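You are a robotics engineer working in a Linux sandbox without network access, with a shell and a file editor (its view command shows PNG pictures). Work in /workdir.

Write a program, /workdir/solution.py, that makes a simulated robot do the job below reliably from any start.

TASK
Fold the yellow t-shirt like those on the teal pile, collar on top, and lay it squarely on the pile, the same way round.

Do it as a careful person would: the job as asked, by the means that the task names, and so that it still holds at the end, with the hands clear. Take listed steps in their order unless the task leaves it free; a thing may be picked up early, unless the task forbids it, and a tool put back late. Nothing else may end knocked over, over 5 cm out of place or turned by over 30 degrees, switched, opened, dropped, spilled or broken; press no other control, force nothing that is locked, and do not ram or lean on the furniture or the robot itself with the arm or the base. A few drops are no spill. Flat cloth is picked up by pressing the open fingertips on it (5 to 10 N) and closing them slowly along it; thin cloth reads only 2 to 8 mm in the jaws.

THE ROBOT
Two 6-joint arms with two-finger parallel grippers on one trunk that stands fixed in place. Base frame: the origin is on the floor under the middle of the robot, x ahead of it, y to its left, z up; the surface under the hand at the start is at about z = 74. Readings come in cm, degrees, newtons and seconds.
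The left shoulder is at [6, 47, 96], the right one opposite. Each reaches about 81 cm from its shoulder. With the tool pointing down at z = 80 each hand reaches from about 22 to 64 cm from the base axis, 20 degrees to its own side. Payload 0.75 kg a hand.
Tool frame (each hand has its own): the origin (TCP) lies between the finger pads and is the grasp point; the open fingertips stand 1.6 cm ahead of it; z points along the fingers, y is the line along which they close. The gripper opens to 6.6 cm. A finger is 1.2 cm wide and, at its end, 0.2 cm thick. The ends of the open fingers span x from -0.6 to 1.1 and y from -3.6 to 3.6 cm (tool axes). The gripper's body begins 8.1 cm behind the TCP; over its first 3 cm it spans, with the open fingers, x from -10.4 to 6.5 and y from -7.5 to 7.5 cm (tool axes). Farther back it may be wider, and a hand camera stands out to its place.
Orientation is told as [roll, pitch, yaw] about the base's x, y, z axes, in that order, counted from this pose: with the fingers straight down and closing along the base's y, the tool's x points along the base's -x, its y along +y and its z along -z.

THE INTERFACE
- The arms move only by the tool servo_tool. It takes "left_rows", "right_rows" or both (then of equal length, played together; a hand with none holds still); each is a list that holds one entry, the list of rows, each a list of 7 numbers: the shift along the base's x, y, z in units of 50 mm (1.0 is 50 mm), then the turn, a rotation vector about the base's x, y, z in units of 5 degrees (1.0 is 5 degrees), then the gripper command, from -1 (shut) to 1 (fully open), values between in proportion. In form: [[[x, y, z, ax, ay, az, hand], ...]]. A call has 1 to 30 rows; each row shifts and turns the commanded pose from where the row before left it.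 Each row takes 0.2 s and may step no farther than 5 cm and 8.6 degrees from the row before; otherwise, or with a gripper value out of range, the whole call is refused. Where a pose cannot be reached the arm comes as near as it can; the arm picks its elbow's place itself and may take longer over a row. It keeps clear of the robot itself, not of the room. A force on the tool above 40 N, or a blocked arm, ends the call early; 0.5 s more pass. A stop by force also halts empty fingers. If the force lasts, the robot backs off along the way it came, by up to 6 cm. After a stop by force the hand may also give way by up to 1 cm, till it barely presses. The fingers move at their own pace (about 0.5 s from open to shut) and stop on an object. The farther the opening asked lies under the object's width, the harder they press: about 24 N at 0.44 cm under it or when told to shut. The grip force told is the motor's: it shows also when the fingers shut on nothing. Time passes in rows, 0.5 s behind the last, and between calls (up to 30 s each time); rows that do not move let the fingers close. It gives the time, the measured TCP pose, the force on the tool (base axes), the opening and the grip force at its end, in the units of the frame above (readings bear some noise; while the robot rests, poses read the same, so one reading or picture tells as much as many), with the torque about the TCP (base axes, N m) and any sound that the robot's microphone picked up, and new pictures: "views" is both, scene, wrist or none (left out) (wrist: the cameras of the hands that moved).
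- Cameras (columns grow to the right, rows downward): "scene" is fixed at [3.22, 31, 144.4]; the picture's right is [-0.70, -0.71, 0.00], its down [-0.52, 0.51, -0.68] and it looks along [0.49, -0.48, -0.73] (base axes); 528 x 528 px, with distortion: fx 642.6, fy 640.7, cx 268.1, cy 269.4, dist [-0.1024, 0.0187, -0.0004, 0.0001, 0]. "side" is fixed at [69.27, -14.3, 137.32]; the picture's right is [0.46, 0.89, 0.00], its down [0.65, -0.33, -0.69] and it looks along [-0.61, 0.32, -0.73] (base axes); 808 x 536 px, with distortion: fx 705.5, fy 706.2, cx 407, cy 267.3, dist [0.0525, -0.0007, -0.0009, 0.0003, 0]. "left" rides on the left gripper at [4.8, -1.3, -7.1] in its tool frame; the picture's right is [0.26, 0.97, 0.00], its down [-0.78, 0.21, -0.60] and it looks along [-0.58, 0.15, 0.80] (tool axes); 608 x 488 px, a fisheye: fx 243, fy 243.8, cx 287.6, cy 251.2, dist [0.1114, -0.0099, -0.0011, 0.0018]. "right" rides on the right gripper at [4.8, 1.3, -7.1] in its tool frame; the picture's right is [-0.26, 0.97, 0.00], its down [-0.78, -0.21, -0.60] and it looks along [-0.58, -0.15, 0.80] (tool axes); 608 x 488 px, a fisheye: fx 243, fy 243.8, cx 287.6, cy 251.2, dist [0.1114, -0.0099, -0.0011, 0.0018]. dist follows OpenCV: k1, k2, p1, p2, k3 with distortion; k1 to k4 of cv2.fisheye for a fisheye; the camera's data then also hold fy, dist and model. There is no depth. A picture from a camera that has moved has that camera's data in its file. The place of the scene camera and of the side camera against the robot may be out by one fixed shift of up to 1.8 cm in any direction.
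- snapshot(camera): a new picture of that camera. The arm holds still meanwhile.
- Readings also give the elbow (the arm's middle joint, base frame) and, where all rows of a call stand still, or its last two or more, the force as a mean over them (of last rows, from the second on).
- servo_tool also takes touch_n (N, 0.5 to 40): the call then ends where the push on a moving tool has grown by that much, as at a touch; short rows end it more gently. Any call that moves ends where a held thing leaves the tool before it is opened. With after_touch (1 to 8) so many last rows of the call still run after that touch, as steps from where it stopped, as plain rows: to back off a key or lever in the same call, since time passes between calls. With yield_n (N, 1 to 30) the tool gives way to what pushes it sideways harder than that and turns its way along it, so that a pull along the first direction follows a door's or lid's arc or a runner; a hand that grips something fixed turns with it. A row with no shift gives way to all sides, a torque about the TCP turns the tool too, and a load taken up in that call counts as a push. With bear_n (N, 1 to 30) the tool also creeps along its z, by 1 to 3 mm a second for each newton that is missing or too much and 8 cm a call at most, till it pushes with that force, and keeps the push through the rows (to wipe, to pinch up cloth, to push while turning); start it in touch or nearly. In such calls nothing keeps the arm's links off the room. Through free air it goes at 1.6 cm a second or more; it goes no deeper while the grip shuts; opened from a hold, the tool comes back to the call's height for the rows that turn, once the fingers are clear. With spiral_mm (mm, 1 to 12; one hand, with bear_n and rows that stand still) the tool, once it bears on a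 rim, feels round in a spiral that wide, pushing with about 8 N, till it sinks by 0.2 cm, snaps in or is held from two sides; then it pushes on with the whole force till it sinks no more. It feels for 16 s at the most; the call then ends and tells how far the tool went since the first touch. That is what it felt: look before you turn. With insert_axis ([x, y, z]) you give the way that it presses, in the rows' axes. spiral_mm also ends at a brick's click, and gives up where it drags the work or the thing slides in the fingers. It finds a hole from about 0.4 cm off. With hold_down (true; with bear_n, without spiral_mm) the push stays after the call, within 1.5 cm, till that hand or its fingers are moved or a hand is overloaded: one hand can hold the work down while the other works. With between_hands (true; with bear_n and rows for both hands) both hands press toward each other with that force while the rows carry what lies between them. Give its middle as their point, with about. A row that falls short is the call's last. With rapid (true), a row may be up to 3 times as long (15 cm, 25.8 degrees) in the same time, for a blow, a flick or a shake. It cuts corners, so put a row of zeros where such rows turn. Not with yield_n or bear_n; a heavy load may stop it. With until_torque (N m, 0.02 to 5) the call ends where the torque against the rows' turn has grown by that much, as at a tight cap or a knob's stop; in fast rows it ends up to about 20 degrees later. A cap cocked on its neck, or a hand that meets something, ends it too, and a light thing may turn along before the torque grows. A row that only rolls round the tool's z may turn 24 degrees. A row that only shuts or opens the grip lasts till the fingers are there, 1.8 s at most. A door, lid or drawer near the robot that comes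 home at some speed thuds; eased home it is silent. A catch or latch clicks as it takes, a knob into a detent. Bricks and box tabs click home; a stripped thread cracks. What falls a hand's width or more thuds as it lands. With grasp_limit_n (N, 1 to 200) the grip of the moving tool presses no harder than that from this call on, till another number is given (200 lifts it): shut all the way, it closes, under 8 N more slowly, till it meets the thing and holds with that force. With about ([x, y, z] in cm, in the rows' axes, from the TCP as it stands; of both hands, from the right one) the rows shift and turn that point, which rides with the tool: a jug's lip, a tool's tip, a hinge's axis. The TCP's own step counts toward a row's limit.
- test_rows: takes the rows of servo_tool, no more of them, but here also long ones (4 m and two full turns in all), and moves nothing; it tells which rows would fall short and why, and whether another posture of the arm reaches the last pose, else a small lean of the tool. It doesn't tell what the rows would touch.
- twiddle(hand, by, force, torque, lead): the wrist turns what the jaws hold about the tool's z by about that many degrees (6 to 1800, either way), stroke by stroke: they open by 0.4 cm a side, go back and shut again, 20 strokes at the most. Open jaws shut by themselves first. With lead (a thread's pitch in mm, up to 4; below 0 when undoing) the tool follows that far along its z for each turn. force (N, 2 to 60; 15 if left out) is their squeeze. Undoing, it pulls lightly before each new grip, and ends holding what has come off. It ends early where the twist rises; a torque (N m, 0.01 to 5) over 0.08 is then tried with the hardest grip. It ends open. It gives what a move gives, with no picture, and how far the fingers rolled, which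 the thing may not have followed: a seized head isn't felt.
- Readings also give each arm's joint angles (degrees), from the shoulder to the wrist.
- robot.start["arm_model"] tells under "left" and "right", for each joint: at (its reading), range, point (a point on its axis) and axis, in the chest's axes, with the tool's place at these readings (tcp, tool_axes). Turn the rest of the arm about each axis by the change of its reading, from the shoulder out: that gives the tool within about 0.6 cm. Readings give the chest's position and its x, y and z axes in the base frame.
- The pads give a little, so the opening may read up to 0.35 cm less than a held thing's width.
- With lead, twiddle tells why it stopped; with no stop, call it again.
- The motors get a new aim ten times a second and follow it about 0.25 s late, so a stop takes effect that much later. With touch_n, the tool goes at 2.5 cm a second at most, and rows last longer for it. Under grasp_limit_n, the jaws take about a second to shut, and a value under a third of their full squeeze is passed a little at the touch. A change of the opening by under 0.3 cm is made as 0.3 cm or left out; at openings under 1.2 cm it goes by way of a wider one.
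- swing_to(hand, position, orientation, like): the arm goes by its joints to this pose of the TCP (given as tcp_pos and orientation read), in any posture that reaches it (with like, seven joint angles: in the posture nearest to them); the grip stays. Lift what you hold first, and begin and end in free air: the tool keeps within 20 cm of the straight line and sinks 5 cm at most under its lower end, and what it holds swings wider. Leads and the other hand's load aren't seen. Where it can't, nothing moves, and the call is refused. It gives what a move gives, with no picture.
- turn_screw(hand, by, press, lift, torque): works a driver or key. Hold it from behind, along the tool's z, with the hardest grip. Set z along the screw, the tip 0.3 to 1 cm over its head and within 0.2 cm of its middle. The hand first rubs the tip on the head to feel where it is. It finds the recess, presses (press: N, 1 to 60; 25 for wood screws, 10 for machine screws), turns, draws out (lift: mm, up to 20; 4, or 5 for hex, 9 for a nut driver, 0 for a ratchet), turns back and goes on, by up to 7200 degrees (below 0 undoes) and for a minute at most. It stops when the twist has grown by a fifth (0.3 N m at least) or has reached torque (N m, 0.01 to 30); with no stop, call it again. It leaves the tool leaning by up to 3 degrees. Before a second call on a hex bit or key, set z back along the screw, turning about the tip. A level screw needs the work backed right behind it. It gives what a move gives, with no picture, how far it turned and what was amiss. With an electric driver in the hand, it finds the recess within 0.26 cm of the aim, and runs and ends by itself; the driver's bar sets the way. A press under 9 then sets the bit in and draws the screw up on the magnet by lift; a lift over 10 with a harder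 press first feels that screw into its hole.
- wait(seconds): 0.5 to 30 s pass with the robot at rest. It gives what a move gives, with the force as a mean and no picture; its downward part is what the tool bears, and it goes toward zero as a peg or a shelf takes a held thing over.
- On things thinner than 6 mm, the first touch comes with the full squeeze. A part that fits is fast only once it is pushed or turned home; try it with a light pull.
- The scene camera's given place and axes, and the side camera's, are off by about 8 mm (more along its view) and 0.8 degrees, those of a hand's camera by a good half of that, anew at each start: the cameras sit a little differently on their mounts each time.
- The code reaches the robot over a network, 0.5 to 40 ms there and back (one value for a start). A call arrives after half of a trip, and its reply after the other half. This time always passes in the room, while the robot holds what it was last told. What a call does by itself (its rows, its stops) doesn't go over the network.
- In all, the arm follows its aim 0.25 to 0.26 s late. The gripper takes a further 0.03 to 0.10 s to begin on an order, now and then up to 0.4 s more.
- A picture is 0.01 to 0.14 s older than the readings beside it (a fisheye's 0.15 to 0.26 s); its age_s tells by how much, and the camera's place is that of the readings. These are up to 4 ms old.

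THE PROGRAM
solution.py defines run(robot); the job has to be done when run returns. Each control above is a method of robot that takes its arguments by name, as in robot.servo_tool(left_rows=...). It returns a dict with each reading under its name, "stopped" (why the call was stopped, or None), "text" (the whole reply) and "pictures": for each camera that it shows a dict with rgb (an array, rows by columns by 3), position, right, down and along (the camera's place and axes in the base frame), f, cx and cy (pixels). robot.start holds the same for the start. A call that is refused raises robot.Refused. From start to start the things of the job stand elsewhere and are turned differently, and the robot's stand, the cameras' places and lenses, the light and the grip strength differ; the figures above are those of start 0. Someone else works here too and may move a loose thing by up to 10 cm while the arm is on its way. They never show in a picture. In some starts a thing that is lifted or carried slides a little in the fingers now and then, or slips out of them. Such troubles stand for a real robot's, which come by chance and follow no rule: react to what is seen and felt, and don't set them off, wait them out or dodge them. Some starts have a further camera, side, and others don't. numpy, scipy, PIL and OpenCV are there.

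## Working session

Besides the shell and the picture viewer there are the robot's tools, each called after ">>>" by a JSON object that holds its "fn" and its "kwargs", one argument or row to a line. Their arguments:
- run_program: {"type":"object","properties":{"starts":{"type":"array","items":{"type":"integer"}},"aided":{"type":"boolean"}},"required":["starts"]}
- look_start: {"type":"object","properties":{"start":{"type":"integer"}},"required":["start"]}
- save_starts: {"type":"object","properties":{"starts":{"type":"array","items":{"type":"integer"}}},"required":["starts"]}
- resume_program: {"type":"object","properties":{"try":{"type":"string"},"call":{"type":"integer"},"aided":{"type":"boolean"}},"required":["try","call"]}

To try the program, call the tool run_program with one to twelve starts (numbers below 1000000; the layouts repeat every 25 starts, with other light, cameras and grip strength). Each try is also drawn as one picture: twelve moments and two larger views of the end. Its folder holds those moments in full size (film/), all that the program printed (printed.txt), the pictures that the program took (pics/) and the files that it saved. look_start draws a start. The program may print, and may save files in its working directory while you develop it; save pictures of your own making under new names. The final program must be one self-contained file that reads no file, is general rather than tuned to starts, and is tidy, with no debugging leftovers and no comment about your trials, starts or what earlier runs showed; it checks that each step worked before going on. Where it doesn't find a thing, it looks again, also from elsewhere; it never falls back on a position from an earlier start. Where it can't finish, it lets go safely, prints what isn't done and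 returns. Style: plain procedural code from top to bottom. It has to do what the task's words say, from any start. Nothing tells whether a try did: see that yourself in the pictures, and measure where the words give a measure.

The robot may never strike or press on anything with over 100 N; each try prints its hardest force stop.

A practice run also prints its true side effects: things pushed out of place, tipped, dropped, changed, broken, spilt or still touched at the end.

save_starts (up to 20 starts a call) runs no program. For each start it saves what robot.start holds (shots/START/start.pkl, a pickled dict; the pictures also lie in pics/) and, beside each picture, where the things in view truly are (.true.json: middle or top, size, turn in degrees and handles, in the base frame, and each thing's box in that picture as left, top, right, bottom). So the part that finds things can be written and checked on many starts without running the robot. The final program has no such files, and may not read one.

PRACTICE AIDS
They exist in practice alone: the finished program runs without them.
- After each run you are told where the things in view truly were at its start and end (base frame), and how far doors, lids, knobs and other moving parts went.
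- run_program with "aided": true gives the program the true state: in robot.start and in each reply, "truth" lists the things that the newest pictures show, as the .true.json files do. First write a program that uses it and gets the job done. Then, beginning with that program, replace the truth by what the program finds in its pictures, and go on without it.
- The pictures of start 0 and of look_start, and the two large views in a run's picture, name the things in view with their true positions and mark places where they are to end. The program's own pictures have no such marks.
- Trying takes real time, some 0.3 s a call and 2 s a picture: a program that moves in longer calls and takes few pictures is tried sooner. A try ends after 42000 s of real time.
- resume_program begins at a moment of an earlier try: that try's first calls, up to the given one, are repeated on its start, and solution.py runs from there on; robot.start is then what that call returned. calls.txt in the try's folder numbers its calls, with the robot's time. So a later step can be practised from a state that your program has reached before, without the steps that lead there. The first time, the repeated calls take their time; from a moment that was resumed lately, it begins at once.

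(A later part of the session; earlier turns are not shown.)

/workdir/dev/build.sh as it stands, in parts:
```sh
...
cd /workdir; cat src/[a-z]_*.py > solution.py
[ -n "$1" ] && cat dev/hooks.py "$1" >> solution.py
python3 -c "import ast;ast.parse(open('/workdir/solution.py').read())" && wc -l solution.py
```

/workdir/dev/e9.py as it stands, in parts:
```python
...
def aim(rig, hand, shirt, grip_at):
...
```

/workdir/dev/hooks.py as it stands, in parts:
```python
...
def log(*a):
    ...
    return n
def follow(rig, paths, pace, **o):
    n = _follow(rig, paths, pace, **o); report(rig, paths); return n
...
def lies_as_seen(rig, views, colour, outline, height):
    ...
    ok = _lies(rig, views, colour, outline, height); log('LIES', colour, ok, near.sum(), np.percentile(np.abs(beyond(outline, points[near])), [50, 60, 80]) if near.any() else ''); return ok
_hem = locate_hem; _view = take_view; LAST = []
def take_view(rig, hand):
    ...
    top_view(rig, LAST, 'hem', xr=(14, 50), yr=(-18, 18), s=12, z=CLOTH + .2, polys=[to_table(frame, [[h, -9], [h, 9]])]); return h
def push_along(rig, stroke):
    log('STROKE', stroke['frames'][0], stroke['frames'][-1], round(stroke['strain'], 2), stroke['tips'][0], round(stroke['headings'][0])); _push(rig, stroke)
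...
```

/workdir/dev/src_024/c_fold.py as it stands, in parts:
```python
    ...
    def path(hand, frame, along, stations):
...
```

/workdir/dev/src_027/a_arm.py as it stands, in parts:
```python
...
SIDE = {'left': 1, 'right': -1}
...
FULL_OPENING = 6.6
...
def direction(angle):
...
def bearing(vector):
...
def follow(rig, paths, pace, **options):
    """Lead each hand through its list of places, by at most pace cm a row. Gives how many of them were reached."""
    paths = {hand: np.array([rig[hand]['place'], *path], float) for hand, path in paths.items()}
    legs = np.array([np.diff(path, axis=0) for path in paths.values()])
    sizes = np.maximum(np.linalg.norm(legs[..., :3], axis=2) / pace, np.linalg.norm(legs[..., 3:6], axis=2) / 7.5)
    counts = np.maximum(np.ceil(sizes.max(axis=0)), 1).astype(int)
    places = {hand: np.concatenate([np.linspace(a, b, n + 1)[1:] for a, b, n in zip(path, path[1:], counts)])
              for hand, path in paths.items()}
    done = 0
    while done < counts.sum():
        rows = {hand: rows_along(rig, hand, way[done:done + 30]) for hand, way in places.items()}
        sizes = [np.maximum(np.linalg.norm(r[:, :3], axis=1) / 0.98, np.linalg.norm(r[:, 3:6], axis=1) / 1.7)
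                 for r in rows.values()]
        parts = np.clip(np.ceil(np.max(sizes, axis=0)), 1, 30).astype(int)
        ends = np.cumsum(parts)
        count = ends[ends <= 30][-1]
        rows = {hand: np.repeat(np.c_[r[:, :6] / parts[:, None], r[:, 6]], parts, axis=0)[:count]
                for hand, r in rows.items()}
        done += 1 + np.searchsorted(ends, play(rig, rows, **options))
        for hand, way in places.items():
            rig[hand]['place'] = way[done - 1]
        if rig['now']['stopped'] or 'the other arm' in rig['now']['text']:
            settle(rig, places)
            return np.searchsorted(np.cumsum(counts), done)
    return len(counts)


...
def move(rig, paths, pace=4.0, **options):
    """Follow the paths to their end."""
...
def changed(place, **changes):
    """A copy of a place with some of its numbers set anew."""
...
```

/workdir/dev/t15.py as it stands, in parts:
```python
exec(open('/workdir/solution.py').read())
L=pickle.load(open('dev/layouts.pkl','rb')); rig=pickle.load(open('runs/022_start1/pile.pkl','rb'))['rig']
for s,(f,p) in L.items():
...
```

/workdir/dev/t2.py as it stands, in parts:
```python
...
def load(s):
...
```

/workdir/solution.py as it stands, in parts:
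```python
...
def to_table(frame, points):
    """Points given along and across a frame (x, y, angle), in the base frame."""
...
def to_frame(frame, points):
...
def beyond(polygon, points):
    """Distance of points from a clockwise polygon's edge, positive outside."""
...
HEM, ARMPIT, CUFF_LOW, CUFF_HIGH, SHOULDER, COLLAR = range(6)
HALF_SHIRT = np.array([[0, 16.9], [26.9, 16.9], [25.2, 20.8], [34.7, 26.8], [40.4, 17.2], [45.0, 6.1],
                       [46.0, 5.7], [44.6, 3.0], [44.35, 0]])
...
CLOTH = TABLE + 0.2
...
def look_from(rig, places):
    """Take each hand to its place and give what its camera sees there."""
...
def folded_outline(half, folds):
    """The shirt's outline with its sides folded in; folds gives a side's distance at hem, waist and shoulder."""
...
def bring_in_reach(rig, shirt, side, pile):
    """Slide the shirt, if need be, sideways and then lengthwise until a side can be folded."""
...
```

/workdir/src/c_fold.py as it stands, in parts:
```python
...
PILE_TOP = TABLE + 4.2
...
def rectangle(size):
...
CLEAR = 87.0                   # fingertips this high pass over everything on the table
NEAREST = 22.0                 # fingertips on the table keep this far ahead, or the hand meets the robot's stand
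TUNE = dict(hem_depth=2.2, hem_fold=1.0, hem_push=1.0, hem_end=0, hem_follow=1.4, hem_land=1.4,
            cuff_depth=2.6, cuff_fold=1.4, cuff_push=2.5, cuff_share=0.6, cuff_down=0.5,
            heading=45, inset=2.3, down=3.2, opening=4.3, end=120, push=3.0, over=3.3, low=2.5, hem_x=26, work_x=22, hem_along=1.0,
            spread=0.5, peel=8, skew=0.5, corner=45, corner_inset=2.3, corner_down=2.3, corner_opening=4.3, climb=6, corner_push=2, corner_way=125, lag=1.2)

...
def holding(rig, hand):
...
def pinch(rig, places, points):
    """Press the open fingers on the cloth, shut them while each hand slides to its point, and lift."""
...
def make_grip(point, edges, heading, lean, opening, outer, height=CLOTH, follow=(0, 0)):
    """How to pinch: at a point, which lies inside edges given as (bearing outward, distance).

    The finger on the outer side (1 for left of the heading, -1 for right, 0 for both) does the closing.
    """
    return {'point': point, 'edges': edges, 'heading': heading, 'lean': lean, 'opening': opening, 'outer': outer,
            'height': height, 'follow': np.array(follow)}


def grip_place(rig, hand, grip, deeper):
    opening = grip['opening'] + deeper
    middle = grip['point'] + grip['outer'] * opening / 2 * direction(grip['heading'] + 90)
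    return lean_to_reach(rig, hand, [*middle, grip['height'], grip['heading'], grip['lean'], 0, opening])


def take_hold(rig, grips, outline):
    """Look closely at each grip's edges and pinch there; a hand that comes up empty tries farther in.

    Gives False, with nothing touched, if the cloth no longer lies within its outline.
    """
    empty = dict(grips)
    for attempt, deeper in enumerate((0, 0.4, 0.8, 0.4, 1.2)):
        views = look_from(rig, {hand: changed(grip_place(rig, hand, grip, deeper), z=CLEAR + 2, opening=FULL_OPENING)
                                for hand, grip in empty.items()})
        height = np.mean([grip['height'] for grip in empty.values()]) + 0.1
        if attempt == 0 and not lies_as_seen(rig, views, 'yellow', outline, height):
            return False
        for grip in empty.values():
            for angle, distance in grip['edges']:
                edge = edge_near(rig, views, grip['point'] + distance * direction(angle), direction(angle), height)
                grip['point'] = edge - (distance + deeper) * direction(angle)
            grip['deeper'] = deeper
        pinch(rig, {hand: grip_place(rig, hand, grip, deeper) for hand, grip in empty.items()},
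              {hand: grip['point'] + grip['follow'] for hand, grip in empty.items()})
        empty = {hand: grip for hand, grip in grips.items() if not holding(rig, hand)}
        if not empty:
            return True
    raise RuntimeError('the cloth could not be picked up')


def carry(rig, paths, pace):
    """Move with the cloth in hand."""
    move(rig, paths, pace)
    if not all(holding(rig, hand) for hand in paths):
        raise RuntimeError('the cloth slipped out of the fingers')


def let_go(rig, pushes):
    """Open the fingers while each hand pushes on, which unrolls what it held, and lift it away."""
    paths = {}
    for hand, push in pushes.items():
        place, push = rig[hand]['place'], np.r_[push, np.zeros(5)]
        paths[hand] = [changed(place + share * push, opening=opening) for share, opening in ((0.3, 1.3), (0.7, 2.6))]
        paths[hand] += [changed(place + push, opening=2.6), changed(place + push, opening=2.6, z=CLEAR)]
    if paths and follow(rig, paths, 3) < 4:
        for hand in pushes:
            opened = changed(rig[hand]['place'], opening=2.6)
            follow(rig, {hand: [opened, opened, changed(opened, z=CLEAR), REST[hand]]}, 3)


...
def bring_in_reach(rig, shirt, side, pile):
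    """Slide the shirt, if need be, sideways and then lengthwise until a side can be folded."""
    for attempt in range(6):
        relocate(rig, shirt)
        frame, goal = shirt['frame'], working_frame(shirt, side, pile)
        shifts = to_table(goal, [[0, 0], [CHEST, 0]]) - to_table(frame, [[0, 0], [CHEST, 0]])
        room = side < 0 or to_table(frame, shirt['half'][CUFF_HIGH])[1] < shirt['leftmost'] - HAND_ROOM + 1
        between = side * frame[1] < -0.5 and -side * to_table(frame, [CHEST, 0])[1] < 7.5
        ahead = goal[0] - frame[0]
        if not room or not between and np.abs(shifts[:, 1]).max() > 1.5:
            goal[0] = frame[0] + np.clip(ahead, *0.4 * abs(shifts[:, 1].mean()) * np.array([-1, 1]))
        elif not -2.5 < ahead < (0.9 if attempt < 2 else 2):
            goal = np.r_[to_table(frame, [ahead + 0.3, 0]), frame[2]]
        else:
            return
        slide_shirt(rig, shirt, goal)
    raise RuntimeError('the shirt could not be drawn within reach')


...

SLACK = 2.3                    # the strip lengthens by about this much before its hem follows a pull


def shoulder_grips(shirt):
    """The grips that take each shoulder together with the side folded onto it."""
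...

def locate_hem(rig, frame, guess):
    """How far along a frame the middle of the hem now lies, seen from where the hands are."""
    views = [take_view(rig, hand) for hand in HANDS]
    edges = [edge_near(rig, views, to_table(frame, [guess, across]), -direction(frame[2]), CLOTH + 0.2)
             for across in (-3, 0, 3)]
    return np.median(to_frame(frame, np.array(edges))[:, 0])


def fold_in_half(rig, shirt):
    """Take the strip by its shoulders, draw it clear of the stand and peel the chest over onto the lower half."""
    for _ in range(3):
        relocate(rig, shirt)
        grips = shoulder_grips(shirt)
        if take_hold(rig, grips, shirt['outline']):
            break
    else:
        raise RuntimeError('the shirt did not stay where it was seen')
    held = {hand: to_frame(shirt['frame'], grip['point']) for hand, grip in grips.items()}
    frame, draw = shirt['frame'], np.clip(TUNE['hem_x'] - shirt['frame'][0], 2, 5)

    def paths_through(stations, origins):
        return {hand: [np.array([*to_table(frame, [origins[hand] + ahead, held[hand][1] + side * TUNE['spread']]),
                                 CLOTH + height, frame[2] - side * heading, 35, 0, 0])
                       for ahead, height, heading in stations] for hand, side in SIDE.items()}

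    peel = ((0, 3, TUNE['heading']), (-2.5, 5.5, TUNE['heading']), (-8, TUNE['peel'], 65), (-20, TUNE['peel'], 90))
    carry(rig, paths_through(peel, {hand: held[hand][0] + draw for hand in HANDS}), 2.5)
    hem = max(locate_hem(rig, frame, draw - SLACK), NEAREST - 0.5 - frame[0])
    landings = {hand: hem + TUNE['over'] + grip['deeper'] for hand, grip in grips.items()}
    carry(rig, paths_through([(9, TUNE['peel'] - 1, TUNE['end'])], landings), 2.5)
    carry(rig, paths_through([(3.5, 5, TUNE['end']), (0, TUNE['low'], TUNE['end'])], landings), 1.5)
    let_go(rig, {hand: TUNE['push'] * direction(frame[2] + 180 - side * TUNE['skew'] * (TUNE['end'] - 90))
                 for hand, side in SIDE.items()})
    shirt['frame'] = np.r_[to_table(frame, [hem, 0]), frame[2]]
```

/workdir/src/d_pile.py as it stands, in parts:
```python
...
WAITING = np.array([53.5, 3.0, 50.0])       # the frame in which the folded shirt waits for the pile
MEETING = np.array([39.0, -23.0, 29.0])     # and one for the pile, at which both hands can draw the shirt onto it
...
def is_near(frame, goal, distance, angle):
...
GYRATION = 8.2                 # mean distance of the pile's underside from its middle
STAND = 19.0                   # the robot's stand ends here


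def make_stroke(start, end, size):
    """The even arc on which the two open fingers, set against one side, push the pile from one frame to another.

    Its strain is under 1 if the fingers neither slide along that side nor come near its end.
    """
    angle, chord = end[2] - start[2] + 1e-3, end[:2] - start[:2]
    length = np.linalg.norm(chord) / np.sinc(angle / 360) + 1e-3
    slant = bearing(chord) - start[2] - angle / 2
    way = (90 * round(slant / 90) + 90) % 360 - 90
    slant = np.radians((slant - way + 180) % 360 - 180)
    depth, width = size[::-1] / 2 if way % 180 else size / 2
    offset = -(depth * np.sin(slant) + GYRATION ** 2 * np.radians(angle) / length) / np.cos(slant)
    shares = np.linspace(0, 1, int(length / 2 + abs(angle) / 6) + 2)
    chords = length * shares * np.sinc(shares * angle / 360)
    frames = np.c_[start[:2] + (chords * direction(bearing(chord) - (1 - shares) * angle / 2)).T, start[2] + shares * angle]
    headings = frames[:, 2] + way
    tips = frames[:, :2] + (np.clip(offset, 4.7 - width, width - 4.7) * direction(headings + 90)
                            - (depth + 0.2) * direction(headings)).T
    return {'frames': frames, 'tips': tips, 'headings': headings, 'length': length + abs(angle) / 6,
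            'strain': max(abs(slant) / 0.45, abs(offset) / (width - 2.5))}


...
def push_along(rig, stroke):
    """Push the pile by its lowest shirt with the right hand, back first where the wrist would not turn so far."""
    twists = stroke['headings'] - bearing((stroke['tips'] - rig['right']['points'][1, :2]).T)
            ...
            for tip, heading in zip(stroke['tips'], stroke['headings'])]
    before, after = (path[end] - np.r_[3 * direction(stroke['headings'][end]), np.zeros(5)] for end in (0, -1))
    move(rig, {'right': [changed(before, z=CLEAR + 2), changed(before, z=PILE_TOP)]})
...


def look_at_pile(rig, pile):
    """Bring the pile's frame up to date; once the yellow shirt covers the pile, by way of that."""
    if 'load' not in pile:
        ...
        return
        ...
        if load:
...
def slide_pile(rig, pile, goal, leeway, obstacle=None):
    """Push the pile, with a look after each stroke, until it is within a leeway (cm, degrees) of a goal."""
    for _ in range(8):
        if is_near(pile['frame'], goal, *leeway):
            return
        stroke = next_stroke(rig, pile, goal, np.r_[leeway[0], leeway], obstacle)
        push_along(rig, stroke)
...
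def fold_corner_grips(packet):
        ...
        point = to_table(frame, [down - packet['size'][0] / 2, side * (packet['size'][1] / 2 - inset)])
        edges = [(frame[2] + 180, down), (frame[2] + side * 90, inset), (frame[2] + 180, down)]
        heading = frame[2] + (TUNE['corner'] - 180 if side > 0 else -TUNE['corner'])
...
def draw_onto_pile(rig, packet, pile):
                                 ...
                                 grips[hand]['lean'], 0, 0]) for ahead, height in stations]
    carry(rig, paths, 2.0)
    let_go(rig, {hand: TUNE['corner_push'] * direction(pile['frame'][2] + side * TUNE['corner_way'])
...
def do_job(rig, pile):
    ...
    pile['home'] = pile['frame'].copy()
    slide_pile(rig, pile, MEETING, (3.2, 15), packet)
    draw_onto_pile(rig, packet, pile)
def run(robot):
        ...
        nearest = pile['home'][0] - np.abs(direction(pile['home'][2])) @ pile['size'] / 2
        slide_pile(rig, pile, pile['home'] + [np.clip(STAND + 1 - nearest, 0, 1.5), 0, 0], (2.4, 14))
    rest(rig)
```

View /tmp/m.png

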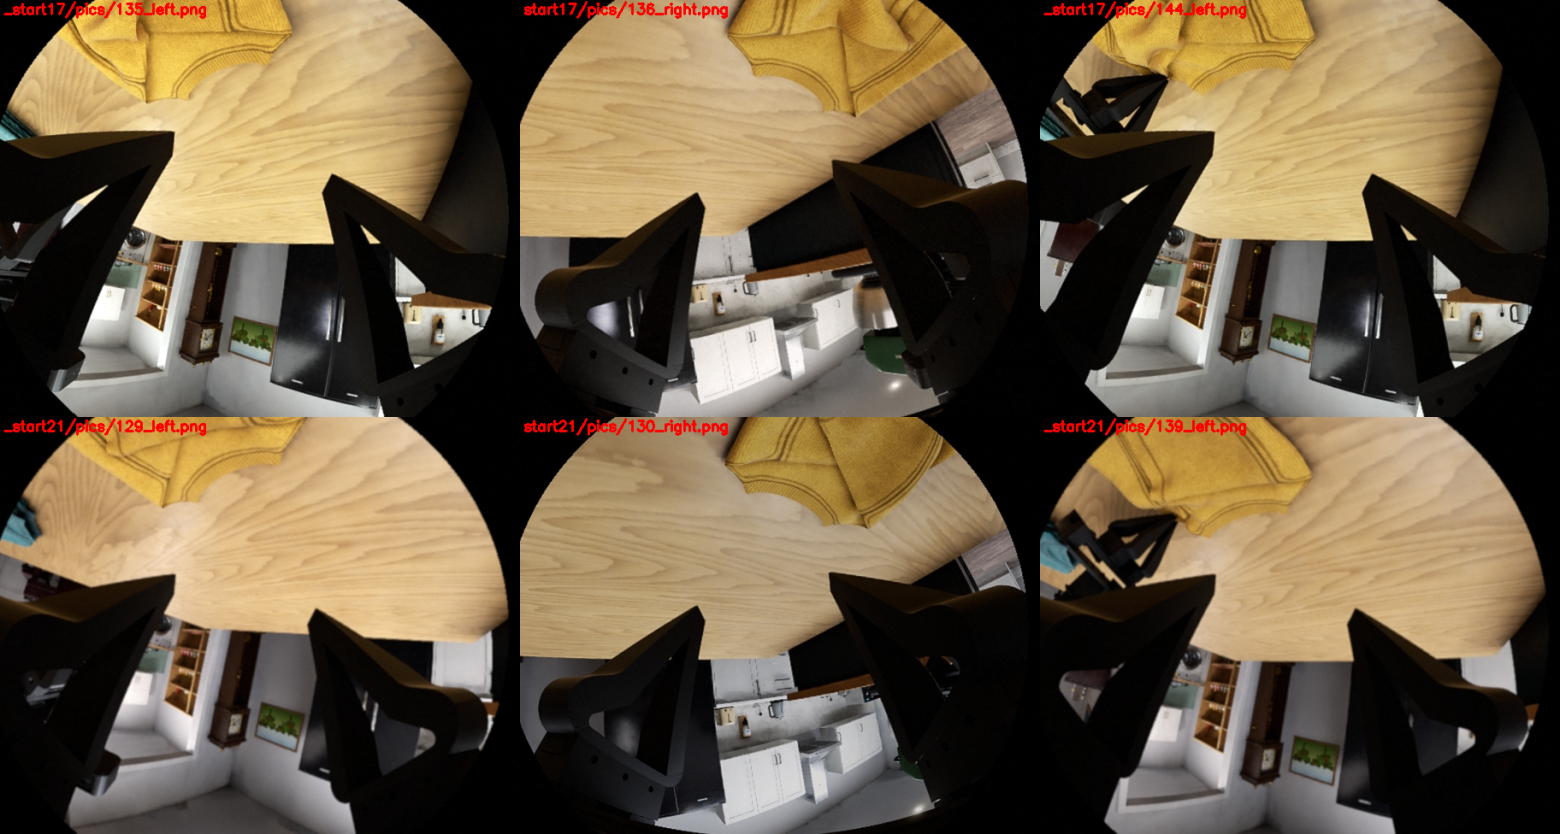

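```bash
cd /workdir
python3 - <<'E'
p='src/a_arm.py'; s=open(p).read()
s=s.replace("""        if rig['now']['stopped'] or 'the other arm' in rig['now']['text']:
""","""        if hindered(rig['now']):
""")
s=s.replace('''def follow(rig, paths''','''def hindered(reply):
    """Whether a call was stopped, or kept a hand well short of its aim."""
    short = max(map(float, re.findall(r'short by ([\\d.]+) cm', reply['text'])), default=0)
    return bool(reply['stopped']) or 'the other arm' in reply['text'] or short > 2


def follow(rig, paths''')
open(p,'w').write(s)

p='src/c_fold.py'; s=open(p).read()
old=s[s.index("def take_hold("):s.index("def carry(")]
new='''def place_above(rig, hand, grip):
    """A place over a grip from which the hand's camera sees it."""
    x, y, _, heading, lean = grip_place(rig, hand, grip)[:5]
    x, y = [x, y] - 0.16 * max(0, lean - 10) * direction(heading)
    return np.array([x, y, max(CLEAR + 2, grip['height'] + 12), heading, lean, 0, FULL_OPENING])


def take_hold(rig, grips, outline):
    """Look closely at each grip's edges and pinch there; a hand that comes up empty tries farther in.

    Gives False, with nothing touched, if the cloth no longer lies within its outline.
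    """
    empty = dict(grips)
    for attempt, deeper in enumerate((0, 0.4, 0.8, 0.4, 1.2)):
        views = look_from(rig, {hand: place_above(rig, hand, grip) for hand, grip in empty.items()})
        height = np.mean([grip['height'] for grip in empty.values()]) + 0.1
        if attempt == 0 and not lies_as_seen(rig, views, 'yellow', outline, height):
            return False
        for view, grip in zip(views, empty.values()):
            for angle, distance in grip['edges']:
                edge = edge_near(rig, [view], grip['point'] + distance * direction(angle), direction(angle), height)
                grip['point'] = edge - (distance + deeper) * direction(angle)
            grip['deeper'] = deeper
        pinch(rig, {hand: grip_place(rig, hand, grip) for hand, grip in empty.items()},
              {hand: grip['point'] + grip['follow'] for hand, grip in empty.items()})
        empty = {hand: grip for hand, grip in grips.items() if not holding(rig, hand)}
        if not empty:
            return True
    raise RuntimeError('the cloth could not be picked up')


'''
s=s.replace(old,new)
s=s.replace("""def grip_place(rig, hand, grip, deeper):
    opening = grip['opening'] + deeper""","""def grip_place(rig, hand, grip):
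    opening = grip['opening'] + grip['deeper']""")
s=s.replace("'height': height, 'follow': np.array(follow)}","'height': height, 'follow': np.array(follow), 'deeper': 0}")
s=s.replace('''SLACK = 2.3                    # the strip lengthens by about this much before its hem follows a pull


''','')
old=s[s.index("def locate_hem("):s.index("def fold_in_half(")]
s=s.replace(old,'')
old=s[s.index("    held = {hand: to_frame(shirt['frame'], grip['point'])"):]
new='''    frame, paths = shirt['frame'], {}
    for hand, side in SIDE.items():
        along, across = to_frame(frame, grips[hand]['point']) + [0, side * TUNE['spread']]
        landing = max(0, NEAREST - frame[0]) + TUNE['over'] + grips[hand]['deeper']
        stations = ((along - 0.5, 3.3, TUNE['heading']), (along - 3, 5.5, TUNE['heading']), (along - 8, TUNE['peel'], 65),
                    (along - 20, TUNE['peel'], 90), (landing + 9, TUNE['peel'] - 1, TUNE['end']),
                    (landing + 3.5, 5, TUNE['end']), (landing, TUNE['low'], TUNE['end']))
        paths[hand] = [np.array([*to_table(frame, [ahead, across]), CLOTH + height, frame[2] - side * heading, 35, 0, 0])
                       for ahead, height, heading in stations]
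    carry(rig, {hand: path[:5] for hand, path in paths.items()}, 2.5)
    carry(rig, {hand: path[5:] for hand, path in paths.items()}, 1.5)
    let_go(rig, {hand: TUNE['push'] * direction(frame[2] + 180 - side * TUNE['skew'] * (TUNE['end'] - 90))
                 for hand, side in SIDE.items()})
'''
s=s.replace(old,new)
s=s.replace('"""Take the strip by its shoulders, draw it clear of the stand and peel the chest over onto the lower half."""','"""Take the strip by its shoulders and peel the chest, low, over onto the lower half."""')
s=s.replace("hem_x=26, work_x=22,","work_x=23.5,").replace("over=3.3","over=2.7").replace("lag=1.2","lag=0.9").replace("corner_inset=2.3, corner_down=2.3, corner_opening=4.3","corner_inset=2.4, corner_down=2.4, corner_opening=4.6")
s=s.replace("elif not -2.5 < ahead <","elif not -1.5 < ahead <")
open(p,'w').write(s)

p='src/d_pile.py'; s=open(p).read()
old=s[s.index("def make_stroke("):s.index("def push_along(")]
new='''def arc_frames(start, way, length, angle, shares):
    """The pile's frames at shares of an arc on which it turns by an angle, pushed square to one of its sides."""
    chord = length * shares * np.sinc(shares * angle / 360) * direction(start[2] + way + shares * angle / 2)
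    return start + np.array([*chord, shares * angle]).T


def arc_towards(start, goal):
    """The way, length and angle of the arc that ends nearest to a frame."""
    angle, offset = goal[2] - start[2], goal[:2] - start[:2]
    way = 90 * round((bearing(offset) - start[2] - angle / 2) / 90)
    return (way + 90) % 360 - 90, offset @ direction(start[2] + way + angle / 2) / np.sinc(angle / 360) + 0.01, angle


def make_stroke(start, arc, size):
    """The path of the two open fingers that push the pile along an arc. Its strain is 1 at the end of the side."""
    way, length, angle = arc
    depth, width = size[::-1] / 2 if way % 180 else size / 2
    offset = -GYRATION ** 2 * np.radians(angle) / length
    frames = arc_frames(start, *arc, np.linspace(0, 1, int(length / 2 + abs(angle) / 6) + 2))
    headings = frames[:, 2] + way
    aside = np.clip(offset, 4.7 - width, width - 4.7)
    tips = frames[:, :2] + (aside * direction(headings + 90) - (depth - 0.1) * direction(headings)).T
    return {'frames': frames, 'tips': np.r_[[tips[0] - 3 * direction(headings[0])], tips],
            'headings': np.r_[headings[0], headings], 'length': length + abs(angle) / 6,
            'strain': abs(offset) / (width - 2.5)}


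def stroke_cost(rig, stroke, size, obstacle):
    """How long and how doubtful a stroke is: strained, near the stand or an obstacle, or hard to reach."""
    frames, tips = stroke['frames'], stroke['tips']
    nearest = frames[:, 0] - np.abs(direction(frames[:, 2])).T @ size / 2
    faults = [min(STAND + 1, nearest[0] - 0.5) - nearest.min(), STAND + 8.3 - tips[:, 0].min(),
              np.linalg.norm(tips - rig['right']['points'][1, :2], axis=1).max() - 56, 5 * (stroke['strain'] - 1)]
    if obstacle:
        rim = np.r_[rectangle(size), (rectangle(size) + np.roll(rectangle(size), 1, axis=0)) / 2]
        points = np.concatenate([tips] + [to_table(frame, rim) for frame in frames])
        faults.append(1.5 - beyond(rectangle(obstacle['size']), to_frame(obstacle['frame'], points)).min())
    return 25 + stroke['length'] + 20 * stroke['strain'] ** 2 + 100 * np.maximum(faults, 0).sum()


def next_stroke(rig, pile, goal, leeway, obstacle):
    """The first stroke of the best way found, in up to three strokes, to bring the pile within a leeway of a goal."""
    chance, ways = np.random.default_rng(0), []
    for detours in [0] * 100 + [1, 2, 2] * 6000:
        arcs = [(90 * chance.integers(-1, 3), length, length * chance.uniform(-7, 7))
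                for length in chance.triangular(1.5, 3, 30, detours)]
        frames = [pile['frame']]
        for arc in arcs:
            frames.append(arc_frames(frames[-1], *arc, 1))
        arcs.append(arc_towards(frames[-1], goal + chance.normal(0, 0.3, 3) * leeway))
        miss = np.linalg.norm((arc_frames(frames[-1], *arcs[-1], 1) - goal) / leeway)
        if miss < 0.8:
            strokes = [make_stroke(frame, arc, pile['size']) for frame, arc in zip(frames, arcs)]
            cost = sum(stroke_cost(rig, stroke, pile['size'], obstacle) for stroke in strokes)
            ways.append((cost + 100 * miss ** 2, strokes[0]))
    return min(ways, key=lambda way: way[0])[1]


'''
s=s.replace(old,new)
old=s[s.index("    before, after = (path[end]"):s.index("def look_at_pile(")]
new='''    after = path[-1] - np.r_[2 * direction(stroke['headings'][-1]), np.zeros(5)]
    move(rig, {'right': [changed(path[0], z=CLEAR + 2), changed(path[0], z=PILE_TOP)]})
    follow(rig, {'right': [*path, path[-1], after, changed(after, z=CLEAR + 2)]}, 2.0)


'''
s=s.replace(old,new)
s=s.replace("""    for _ in range(8):
        if is_near(pile['frame'], goal, *leeway):
            return
        stroke = next_stroke(rig, pile, goal, np.r_[leeway[0], leeway], obstacle)""","""    for count in range(9):
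        if is_near(pile['frame'], goal, *np.multiply(leeway, 1 + 0.08 * count)):
            return
        stroke = next_stroke(rig, pile, goal, np.r_[leeway[0], leeway], obstacle)""")
s=s.replace("(3.2, 15), packet)","(2.8, 13), packet)").replace("(2.4, 14))","(1.6, 9))")
s=s.replace("edges = [(frame[2] + 180, down), (frame[2] + side * 90, inset), (frame[2] + 180, down)]","edges = [(frame[2] + 180, down), (frame[2] + side * 90, inset), (frame[2] + side * 135, TUNE['corner_depth'])]")
old=s[s.index("    paths = {}\n    for hand, side in SIDE.items():\n        held = to_frame(packet"):s.index("    carry(rig, paths, 2.0)")]
new='''    paths, frame = {}, pile['frame'] + [0, 0, 0.1 * (pile['frame'][2] - packet['frame'][2])]
    for hand, side in SIDE.items():
        held = to_frame(packet['frame'], grips[hand]['point']) + [0, side * 0.5]
        heading = grips[hand]['heading'] + frame[2] - packet['frame'][2]
        lag = TUNE['lag'] + np.interp(rig['now'][hand + '_opening'], [0.16, 0.22, 0.35], [2.0, 0.8, 0])
        stations = ((26, 1.5), (22, TUNE['climb'] - 1), (15, TUNE['climb']), (8, TUNE['climb']), (3 - lag, 3), (-lag, 1.8))
        paths[hand] = [np.array([*to_table(frame, held + [ahead, 0]), PILE_TOP + height, heading,
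                                 grips[hand]['lean'], 0, 0]) for ahead, height in stations]
'''
s=s.replace(old,new)
open(p,'w').write(s)
p='src/c_fold.py'; s=open(p).read()
s=s.replace("corner_push=2,","corner_depth=2.9, corner_push=2,")
open(p,'w').write(s)

p='dev/hooks.py'; s=open(p).read()
old=s[s.index('_hem = locate_hem'):s.index('def push_along(')]
s=s.replace(old,'''_edge = edge_near
def edge_near(rig, views, point, outward, height):
    e = _edge(rig, views, point, outward, height); log('  edge', views[0]['hand'][0], round(bearing(outward)), round((e - point) @ outward, 1)); return e
''')
open(p,'w').write(s)
E
cat > dev/t16.py <<'E'
exec(open('/workdir/solution.py').read())
L=pickle.load(open('dev/layouts.pkl','rb')); rig=pickle.load(open('runs/022_start1/pile.pkl','rb'))['rig']
size=np.array([22.9,18.9]); pk={'frame':WAITING,'size':np.array([21.5,19.5])}; rng=np.random.default_rng(1)
for s in map(int,sys.argv[1:]):
    f,p=L[s]; out=[]; t=time.time()
    nearest = p[0] - np.abs(direction(p[2])) @ size / 2; home=p+[np.clip(STAND + 1 - nearest, 0, 1.5), 0, 0]
    pile={'frame':p,'size':size}
    for b,lee,ob in ((MEETING,(2.8,13),pk),(home,(1.6,9),None)):
        S=[]
        while not is_near(pile['frame'],b,*np.multiply(lee,1+.08*len(S))) and len(S)<9:
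            S.append(next_stroke(rig,pile,b,np.r_[lee[0],lee],ob)); pile['frame']=S[-1]['frames'][-1]+rng.normal(0,1,3)*[.7,.7,2.5]
        out.append(' + '.join(f"{k['frames'][-1].round()} s{k['strain']:.1f} f{(stroke_cost(rig,k,size,ob)-25-k['length']-20*k['strain']**2)/100:.1f}" for k in S))
    print(s,p.round(),' | '.join(out).replace('f-0.0','').replace('f0.0','').replace('.]',']').replace('. ',' '),round(time.time()-t,1))
E
dev/build.sh dev/e17.py && (python3 dev/t16.py $(seq 0 12) > /tmp/a.txt & python3 dev/t16.py $(seq 13 24) > /tmp/b.txt; wait; cat /tmp/a.txt /tmp/b.txt)
```

```text
1208 solution.py
0 [ 37. -42.   2.] [ 39 -32 -24] s0.3  + [ 39 -23  28] s0.7  | [ 34 -24  13] s0.7  + [ 37 -42   3] s0.1  10.2
1 [ 49. -31.   4.] [ 53 -39  48] s0.6  + [ 39 -23  30] s0.1  | [ 43 -32  11] s0.3  + [ 49 -31   5] s0.2  9.8
2 [ 40. -40. -19.] [ 39 -23  28] s0.3  | [ 39 -28  28] s0.0  + [ 40 -40 -18] s0.5  6.6
3 [ 42. -37.  -1.] [ 39 -23  28] s0.3  | [ 42 -28   3] s0.6  + [ 42 -37  -0] s0.1  6.5
4 [ 35. -32.  -9.] [ 37 -18  -8] s0.0  + [ 38 -24  28] s0.9  | [ 35 -26  23] s0.1  + [ 36 -32 -10] s0.7  11.0
5 [ 38. -38.   2.] [ 39 -31 -18] s0.3  + [ 39 -23  28] s0.7  | [ 36 -26  24] s0.1  + [ 38 -38   2] s0.2  10.3
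6 [ 50. -36. -14.] [ 52 -45  31] s0.7  + [ 40 -23  31] s0.0  | [ 42 -35  -9] s0.4  + [ 50 -36 -14] s0.1  8.5
7 [ 39. -39.   9.] [ 40 -31 -21] s0.5  + [ 39 -23  28] s0.7  | [ 35 -26  23] s0.1  + [ 39 -39   7] s0.1  9.9
8 [ 43. -33.  -7.] [ 40 -33 -11] s0.3  + [ 40 -23  30] s0.5  | [ 43 -39  -0] s0.2  + [ 43 -33  -6] s0.1  10.6
9 [ 47. -40.  29.] [ 38 -23  25] s0.0  | [ 47 -40  27] s0.0  4.4
10 [ 30. -40.   2.] [ 36 -19 -34] s0.2 f0.9 + [ 38 -17 -22] s0.6  + [ 39 -23  28] s1.0 f0.2 | [ 32 -24  -4] s0.8  + [ 32 -40  -1] s0.0  + [ 31 -41   0] s0.8  14.6
11 [ 40. -30. -10.] [ 39 -23  28] s0.7  | [ 39 -30  -8] s0.6  5.9
12 [ 49. -36. -15.] [ 50 -43  23] s0.6  + [ 39 -23  30] s0.0  | [ 42 -35   3] s0.3  + [ 49 -37 -13] s0.3  8.8
13 [ 36. -35. -19.] [ 37 -19  11] s0.2  + [ 39 -23  28] s0.5 f0.5 | [ 36 -23  23] s0.3  + [ 36 -35 -18] s0.5  11.8
14 [ 41. -47.  17.] [ 49 -44  23] s0.1  + [ 39 -23  29] s0.0  | [ 35 -25  15] s0.5  + [ 41 -47  19] s0.0  8.5Traceback (most recent call last):
  File "/workdir/dev/t16.py", line 11, in <module>
    S.append(next_stroke(rig,pile,b,np.r_[lee[0],lee],ob)); pile['frame']=S[-1]['frames'][-1]+rng.normal(0,1,3)*[.7,.7,2.5]
             ~~~~~~~~~~~^^^^^^^^^^^^^^^^^^^^^^^^^^^^^^^^^
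  File "<string>", line 979, in next_stroke
  File "<string>", line 945, in make_stroke
    raise ValueError(
        f"Number of samples, {num}, must be non-negative."
    )
ValueError: Number of samples, -800, must be non-negative.
```

```bash
cd /workdir && python3 - <<'E'
p='src/d_pile.py'; s=open(p).read()
s=s.replace("length * chance.uniform(-7, 7))","min(7 * length, 70) * chance.uniform(-1, 1))")
open(p,'w').write(s)
E
dev/build.sh dev/e17.py && (python3 dev/t16.py $(seq 15 19) 10 > /tmp/a.txt & python3 dev/t16.py $(seq 20 24) 13 > /tmp/b.txt; wait; cat /tmp/a.txt /tmp/b.txt)
cat > dev/t18.py <<'E'
exec(open('/workdir/solution.py').read())
L=pickle.load(open('dev/layouts.pkl','rb'))
def relocate(rig,shirt): pass
def slide_shirt(rig,shirt,goal):
    shirt['frame']=np.array(goal); out.append(f"{goal.round(1)}c{clear():.0f}")
def clear():
    o=to_table(shirt['frame'],folded_outline(shirt['half'],shirt['folds'])); o=np.concatenate([np.linspace(a,b,10) for a,b in zip(o,np.roll(o,1,0))])
    return beyond(rectangle(pile['size']),to_frame(pile['frame'],o)).min()
for s,(f,p) in L.items():
    pile={'frame':p,'size':np.array([22.9,18.9])}; shirt={'frame':np.array(f),'half':HALF_SHIRT,'folds':{},'leftmost':to_table(f,HALF_SHIRT[CUFF_HIGH])[1]}; out=[f"{f.round(1)}c{clear():.0f}"]
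    first=-1 if f[1]>.5 else 1
    for side in (first,-first):
        bring_in_reach(None,shirt,side,pile); shirt['folds'][side]=np.full(3,9.3); shirt['frame']=shirt['frame']+[0,side*1.3,0]; out.append('R' if side<0 else 'L')
    print(s,' '.join(out))
E
python3 dev/t18.py | sed 's/  */ /g'
```

```text
1208 solution.py
15 [ 37. -47. -20.] [ 40 -37 -21] s0.0  + [ 39 -23  30] s0.5  | [ 36 -24  26] s0.2  + [ 37 -47 -20] s0.3  8.8
16 [ 42. -33. -20.] [ 41 -36 -15] s0.2  + [ 39 -23  28] s0.4  | [ 40 -37 -18] s0.4  + [ 41 -33 -21] s0.1  10.5
17 [ 45. -43. -26.] [ 40 -41 -23] s0.1  + [ 38 -23  24] s0.3  | [ 44 -34  35] s0.1  + [ 44 -32  34] s0.0  + [ 47 -44 -24] s0.6  + [ 44 -44 -23] s0.0  12.1
18 [ 47. -32. -18.] [ 40 -30 -14] s0.1  + [ 39 -23  28] s0.7  | [ 45 -20  37] s0.3  + [ 47 -32 -20] s0.6  10.5
19 [ 36. -32.  35.] [ 47 -45  47] s0.1  + [ 52 -42  42] s0.2  + [ 39 -23  26] s0.1  | [ 41 -28  36] s0.3  + [ 35 -31  36] s0.0  11.3
10 [ 30. -40.   2.] [ 33 -61  14] s0.1  + [ 38 -39 -38] s0.3  + [ 38 -23  27] s0.5  | [ 42 -40  -3] s0.2  + [ 32 -41   0] s0.0  + [ 32 -40   2] s0.3  11.7
20 [ 51. -40.  21.] [ 46 -31  45] s0.3  + [ 39 -23  30] s0.2  | [ 45 -31  44] s0.1  + [ 51 -39  21] s0.3  9.1
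21 [ 36. -42.  10.] [ 38 -32 -36] s0.6  + [ 38 -23  27] s0.8  | [ 33 -24   6] s0.6  + [ 35 -42  11] s0.0  8.9
22 [ 39. -40.  13.] [ 39 -33 -23] s0.7  + [ 37 -20  23] s0.4  + [ 39 -23  29] s0.2  | [ 36 -26  14] s0.5  + [ 41 -39  15] s0.0  + [ 39 -41  11] s0.4  16.5
23 [ 41. -47. -13.] [ 39 -23  26] s0.2  | [ 41 -47 -12] s0.2  4.6
24 [ 35. -34. -28.] [ 37 -18  13] s0.3  + [ 39 -23  28] s0.4 f0.8 | [ 35 -24  24] s0.1  + [ 36 -34 -30] s0.8  10.9
13 [ 36. -35. -19.] [ 36 -18  24] s0.3  + [ 38 -23  30] s0.2  | [ 36 -24  24] s0.4  + [ 36 -35 -18] s0.4  10.1
0 [19. 4. 0.3]c12 [23.8 4.1 0.3]c14 R [23.5 -3.8 0. ]c19 L
1 [19.5 11.8 -3.8]c4 [20.8 7.6 0. ]c2 [23.8 7.6 0. ]c2 R [23.5 -3.8 0. ]c8 L
2 [19.2 6.5 -3.6]c11 [23.8 6.2 -3.6]c13 R [23.5 -3.8 0. ]c15 L
3 [19.5 1.7 -1.1]c2 [23.8 1.7 -1.1]c3 R [23.5 -3.8 0. ]c14 L
4 [19. 6. -0.5]c5 [23.8 5.9 -0.5]c8 R [23.5 -3.8 0. ]c7 L
5 [19.2 1.5 0.3]c5 [23.8 1.6 0.3]c8 R [23.5 -3.8 0. ]c15 L
6 [20.4 6.3 0.5]c8 [23.8 6.3 0.5]c8 R [23.5 -3.8 0. ]c11 L
7 [19.8 3.8 -4.7]c4 [24. 3.5 -4.7]c7 R [23.5 -3.8 -0.7]c15 L
8 [19.6 6.5 4.8]c8 [21.1 3.8 0.8]c3 [23.8 3.8 0.8]c4 R [23.5 -3.8 0. ]c9 L
9 [20. 5.8 -5.5]c2 [24.2 5.4 -5.5]c4 R [23.5 -3.8 -1.5]c13 L
10 [19.4 -1.3 0.3]c9 [20.7 -4.7 0. ]c7 [23.8 -4.7 0. ]c9 L [23.5 3.8 0. ]c15 R
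11 [20.3 5.9 2. ]c4 [23.8 6. 2. ]c6 R [23.5 -3.8 0. ]c6 L
12 [21. 7.2 3.3]c10 [22.7 3.8 0. ]c5 R [23.5 -3.8 0. ]c11 L
13 [21.6 8.4 -1.6]c11 [23.8 8.3 -1.6]c12 R [23.5 -3.8 0. ]c9 L
14 [18.4 -1.7 1.4]c8 [19.6 -4.4 0. ]c6 [23.8 -4.4 0. ]c8 L [23.5 3.8 0. ]c15 R
15 [19. -1.7 3.4]c16 [20.2 -3.8 0. ]c12 [23.8 -3.8 0. ]c13 L [23.5 3.8 0. ]c20 R
16 [22.8 5.6 -0.3]c7 R [23.5 -3.8 0. ]c7 L
17 [19. -4.7 3. ]c7 [20. -6.4 0. ]c4 [23.8 -6.4 0. ]c6 L [23.5 3.8 0. ]c15 R
18 [22. 11.8 -7.3]c4 [24.3 5. -3.3]c2 R [23.5 -3.8 0. ]c6 L
19 [20.1 11. 6.3]c13 [23.4 3.8 2.3]c5 R [23.5 -3.8 0. ]c4 L
20 [20.4 4.7 -0.6]c5 [23.8 4.7 -0.6]c4 R [23.5 -3.8 0. ]c13 L
21 [20.9 7. -6.5]c10 [24.5 6.6 -6.5]c12 R [23.5 -3.8 -2.5]c17 L
22 [19.6 6.7 -5.2]c6 [24.1 6.3 -5.2]c9 R [23.5 -3.8 -1.2]c14 L
23 [18.3 2.2 -0.7]c14 [23.8 2.2 -0.7]c16 R [23.5 -3.8 0. ]c22 L
24 [19.8 7. 0.9]c10 [21.1 3.8 0. ]c7 [23.8 3.8 0. ]c7 R [23.5 -3.8 0. ]c7 L
```

```bash
cd /workdir && python3 - <<'E'
p='src/d_pile.py'; s=open(p).read()
old=s[s.index("def stroke_cost("):s.index("def next_stroke(")]
new='''def stroke_cost(rig, stroke, size, obstacle):
    """How long and how doubtful a stroke is: strained, near the stand or an obstacle, far out or hard to reach."""
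    frames, tips = stroke['frames'], stroke['tips']
    nearest = frames[:, 0] - np.abs(direction(frames[:, 2])).T @ size / 2
    margins = [nearest.min() - min(STAND + 1, nearest[0] - 1.5), tips[:, 0].min() - STAND - 8.3,
               frames[:, 1].min() - min(RIGHTMOST, frames[0, 1] - 2), 5 * (1 - stroke['strain']),
               57 - np.linalg.norm(tips - rig['right']['points'][1, :2], axis=1).max()]
    if obstacle:
        rim = np.r_[rectangle(size), (rectangle(size) + np.roll(rectangle(size), 1, axis=0)) / 2]
        fingers = [tips + side * 3.5 * direction(stroke['headings'] + 90).T for side in (1, -1)]
        points = np.concatenate(fingers + [to_table(frame, rim) for frame in frames])
        margins.append(beyond(rectangle(obstacle['size']), to_frame(obstacle['frame'], points)).min() - 1)
    doubt = np.interp(margins, [-100, 0, 2], [10000, 12, 0]).sum()
    return 25 + stroke['length'] + 15 * stroke['strain'] ** 2 + doubt


'''
s=s.replace(old,new)
s=s.replace("STAND = 19.0                   # the robot's stand ends here\n","STAND = 19.0                   # the robot's stand ends here\nRIGHTMOST = -50.0              # the pile's middle is pushed no farther to the right\n")
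open(p,'w').write(s)
E
sed -i "s/-20\*k\['strain'\]\*\*2)\/100:.1f}/-15*k['strain']**2):.0f}/; s/replace('f-0.0','').replace('f0.0','')/replace('f-0','').replace('f0','')/" dev/t16.py
dev/build.sh dev/e17.py && (python3 dev/t16.py $(seq 0 12) > /tmp/a.txt & python3 dev/t16.py $(seq 13 24) > /tmp/b.txt; wait; cat /tmp/a.txt /tmp/b.txt | sed 's/  */ /g')
```

```text
1212 solution.py
0 [ 37. -42. 2.] [ 39 -34 -28] s0.5 + [ 39 -23 29] s0.7 f2 | [ 43 -43 -2] s0.2 + [ 37 -42 3] s0.1 9.7
1 [ 49. -31. 4.] [ 53 -40 45] s0.5 + [ 39 -23 31] s0.1 | [ 43 -32 12] s0.3 + [ 49 -31 5] s0.2 f5 9.4
2 [ 40. -40. -19.] [ 39 -23 28] s0.3 | [ 39 -28 28] s0.0 + [ 40 -40 -18] s0.5 6.5
3 [ 42. -37. -1.] [ 39 -23 28] s0.3 | [ 42 -28 3] s0.6 + [ 42 -37 -0] s0.1 6.8
4 [ 35. -32. -9.] [ 37 -18 -3] s0.1 f9 + [ 38 -24 29] s0.8 f23 | [ 40 -32 0] s0.4 + [ 35 -31 -8] s0.3 11.5
5 [ 38. -38. 2.] [ 39 -32 -18] s0.4 + [ 39 -23 28] s0.6 | [ 44 -38 11] s0.1 + [ 38 -38 3] s0.2 10.2
6 [ 50. -36. -14.] [ 52 -45 31] s0.7 f2 + [ 40 -23 31] s0.0 | [ 44 -36 5] s0.2 + [ 50 -36 -14] s0.5 8.5
7 [ 39. -39. 9.] [ 39 -32 -20] s0.5 + [ 38 -23 28] s0.6 | [ 44 -38 15] s0.1 + [ 39 -39 10] s0.1 10.2
8 [ 43. -33. -7.] [ 40 -33 -11] s0.3 + [ 40 -23 30] s0.5 | [ 42 -27 30] s0.1 + [ 43 -33 -6] s0.6 f1 11.2
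9 [ 47. -40. 29.] [ 38 -23 25] s0.0 | [ 47 -40 27] s0.0 4.6
10 [ 30. -40. 2.] [ 37 -14 -33] s0.2 f30 + [ 38 -23 30] s0.9 f117 | [ 44 -39 9] s0.2 + [ 32 -40 0] s0.1 f12 9.6
11 [ 40. -30. -10.] [ 39 -23 28] s0.7 f2 | [ 40 -30 -10] s0.7 f2 + [ 40 -30 -11] s0.1 7.6
12 [ 49. -36. -15.] [ 49 -45 21] s0.5 + [ 39 -23 28] s0.0 | [ 42 -35 5] s0.2 + [ 49 -36 -14] s0.4 f12 9.0
13 [ 36. -35. -19.] [ 36 -19 22] s0.3 f1 + [ 38 -23 29] s0.2 f3 | [ 36 -20 20] s0.4 + [ 36 -35 -18] s0.3 f2 11.1
14 [ 41. -47. 17.] [ 40 -33 -14] s0.3 + [ 39 -23 28] s0.5 | [ 35 -25 12] s0.6 f1 + [ 41 -47 19] s0.0 f3 9.4
15 [ 37. -47. -20.] [ 40 -37 -21] s0.0 + [ 40 -35 -22] s0.0 + [ 39 -23 28] s0.5 | [ 41 -33 -16] s0.6 + [ 39 -41 -27] s0.2 + [ 37 -47 -21] s0.2 15.4
16 [ 42. -33. -20.] [ 41 -36 -12] s0.4 + [ 39 -23 28] s0.4 | [ 40 -38 -17] s0.4 + [ 42 -33 -19] s0.1 11.1
17 [ 45. -43. -26.] [ 40 -41 -23] s0.1 + [ 39 -23 30] s0.3 | [ 41 -42 -16] s0.3 + [ 45 -43 -26] s0.4 f5 9.5
18 [ 47. -32. -18.] [ 40 -30 -8] s0.3 f7 + [ 40 -23 29] s0.7 f4 | [ 46 -39 11] s0.1 + [ 46 -32 -20] s0.6 11.1
19 [ 36. -32. 35.] [ 40 -46 -3] s0.3 f3 + [ 41 -38 -13] s0.2 + [ 39 -23 30] s0.4 | [ 43 -28 32] s0.1 + [ 36 -32 35] s0.1 f11 13.5
20 [ 51. -40. 21.] [ 46 -31 45] s0.3 + [ 40 -23 30] s0.1 | [ 49 -41 27] s0.0 + [ 51 -40 22] s0.5 10.5
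21 [ 36. -42. 10.] [ 38 -32 -36] s0.6 f8 + [ 39 -23 29] s0.8 f7 | [ 46 -40 9] s0.1 + [ 36 -42 9] s0.0 f1 9.6
22 [ 39. -40. 13.] [ 39 -33 -21] s0.7 f2 + [ 39 -23 28] s0.6 | [ 45 -38 20] s0.0 + [ 46 -38 18] s0.0 + [ 39 -39 14] s0.1 11.5
23 [ 41. -47. -13.] [ 39 -23 26] s0.2 | [ 41 -47 -12] s0.2 4.4
24 [ 35. -34. -28.] [ 36 -19 19] s0.4 f6 + [ 38 -24 29] s0.4 | [ 37 -19 15] s0.3 + [ 35 -34 -29] s0.4 f7 11.3
```

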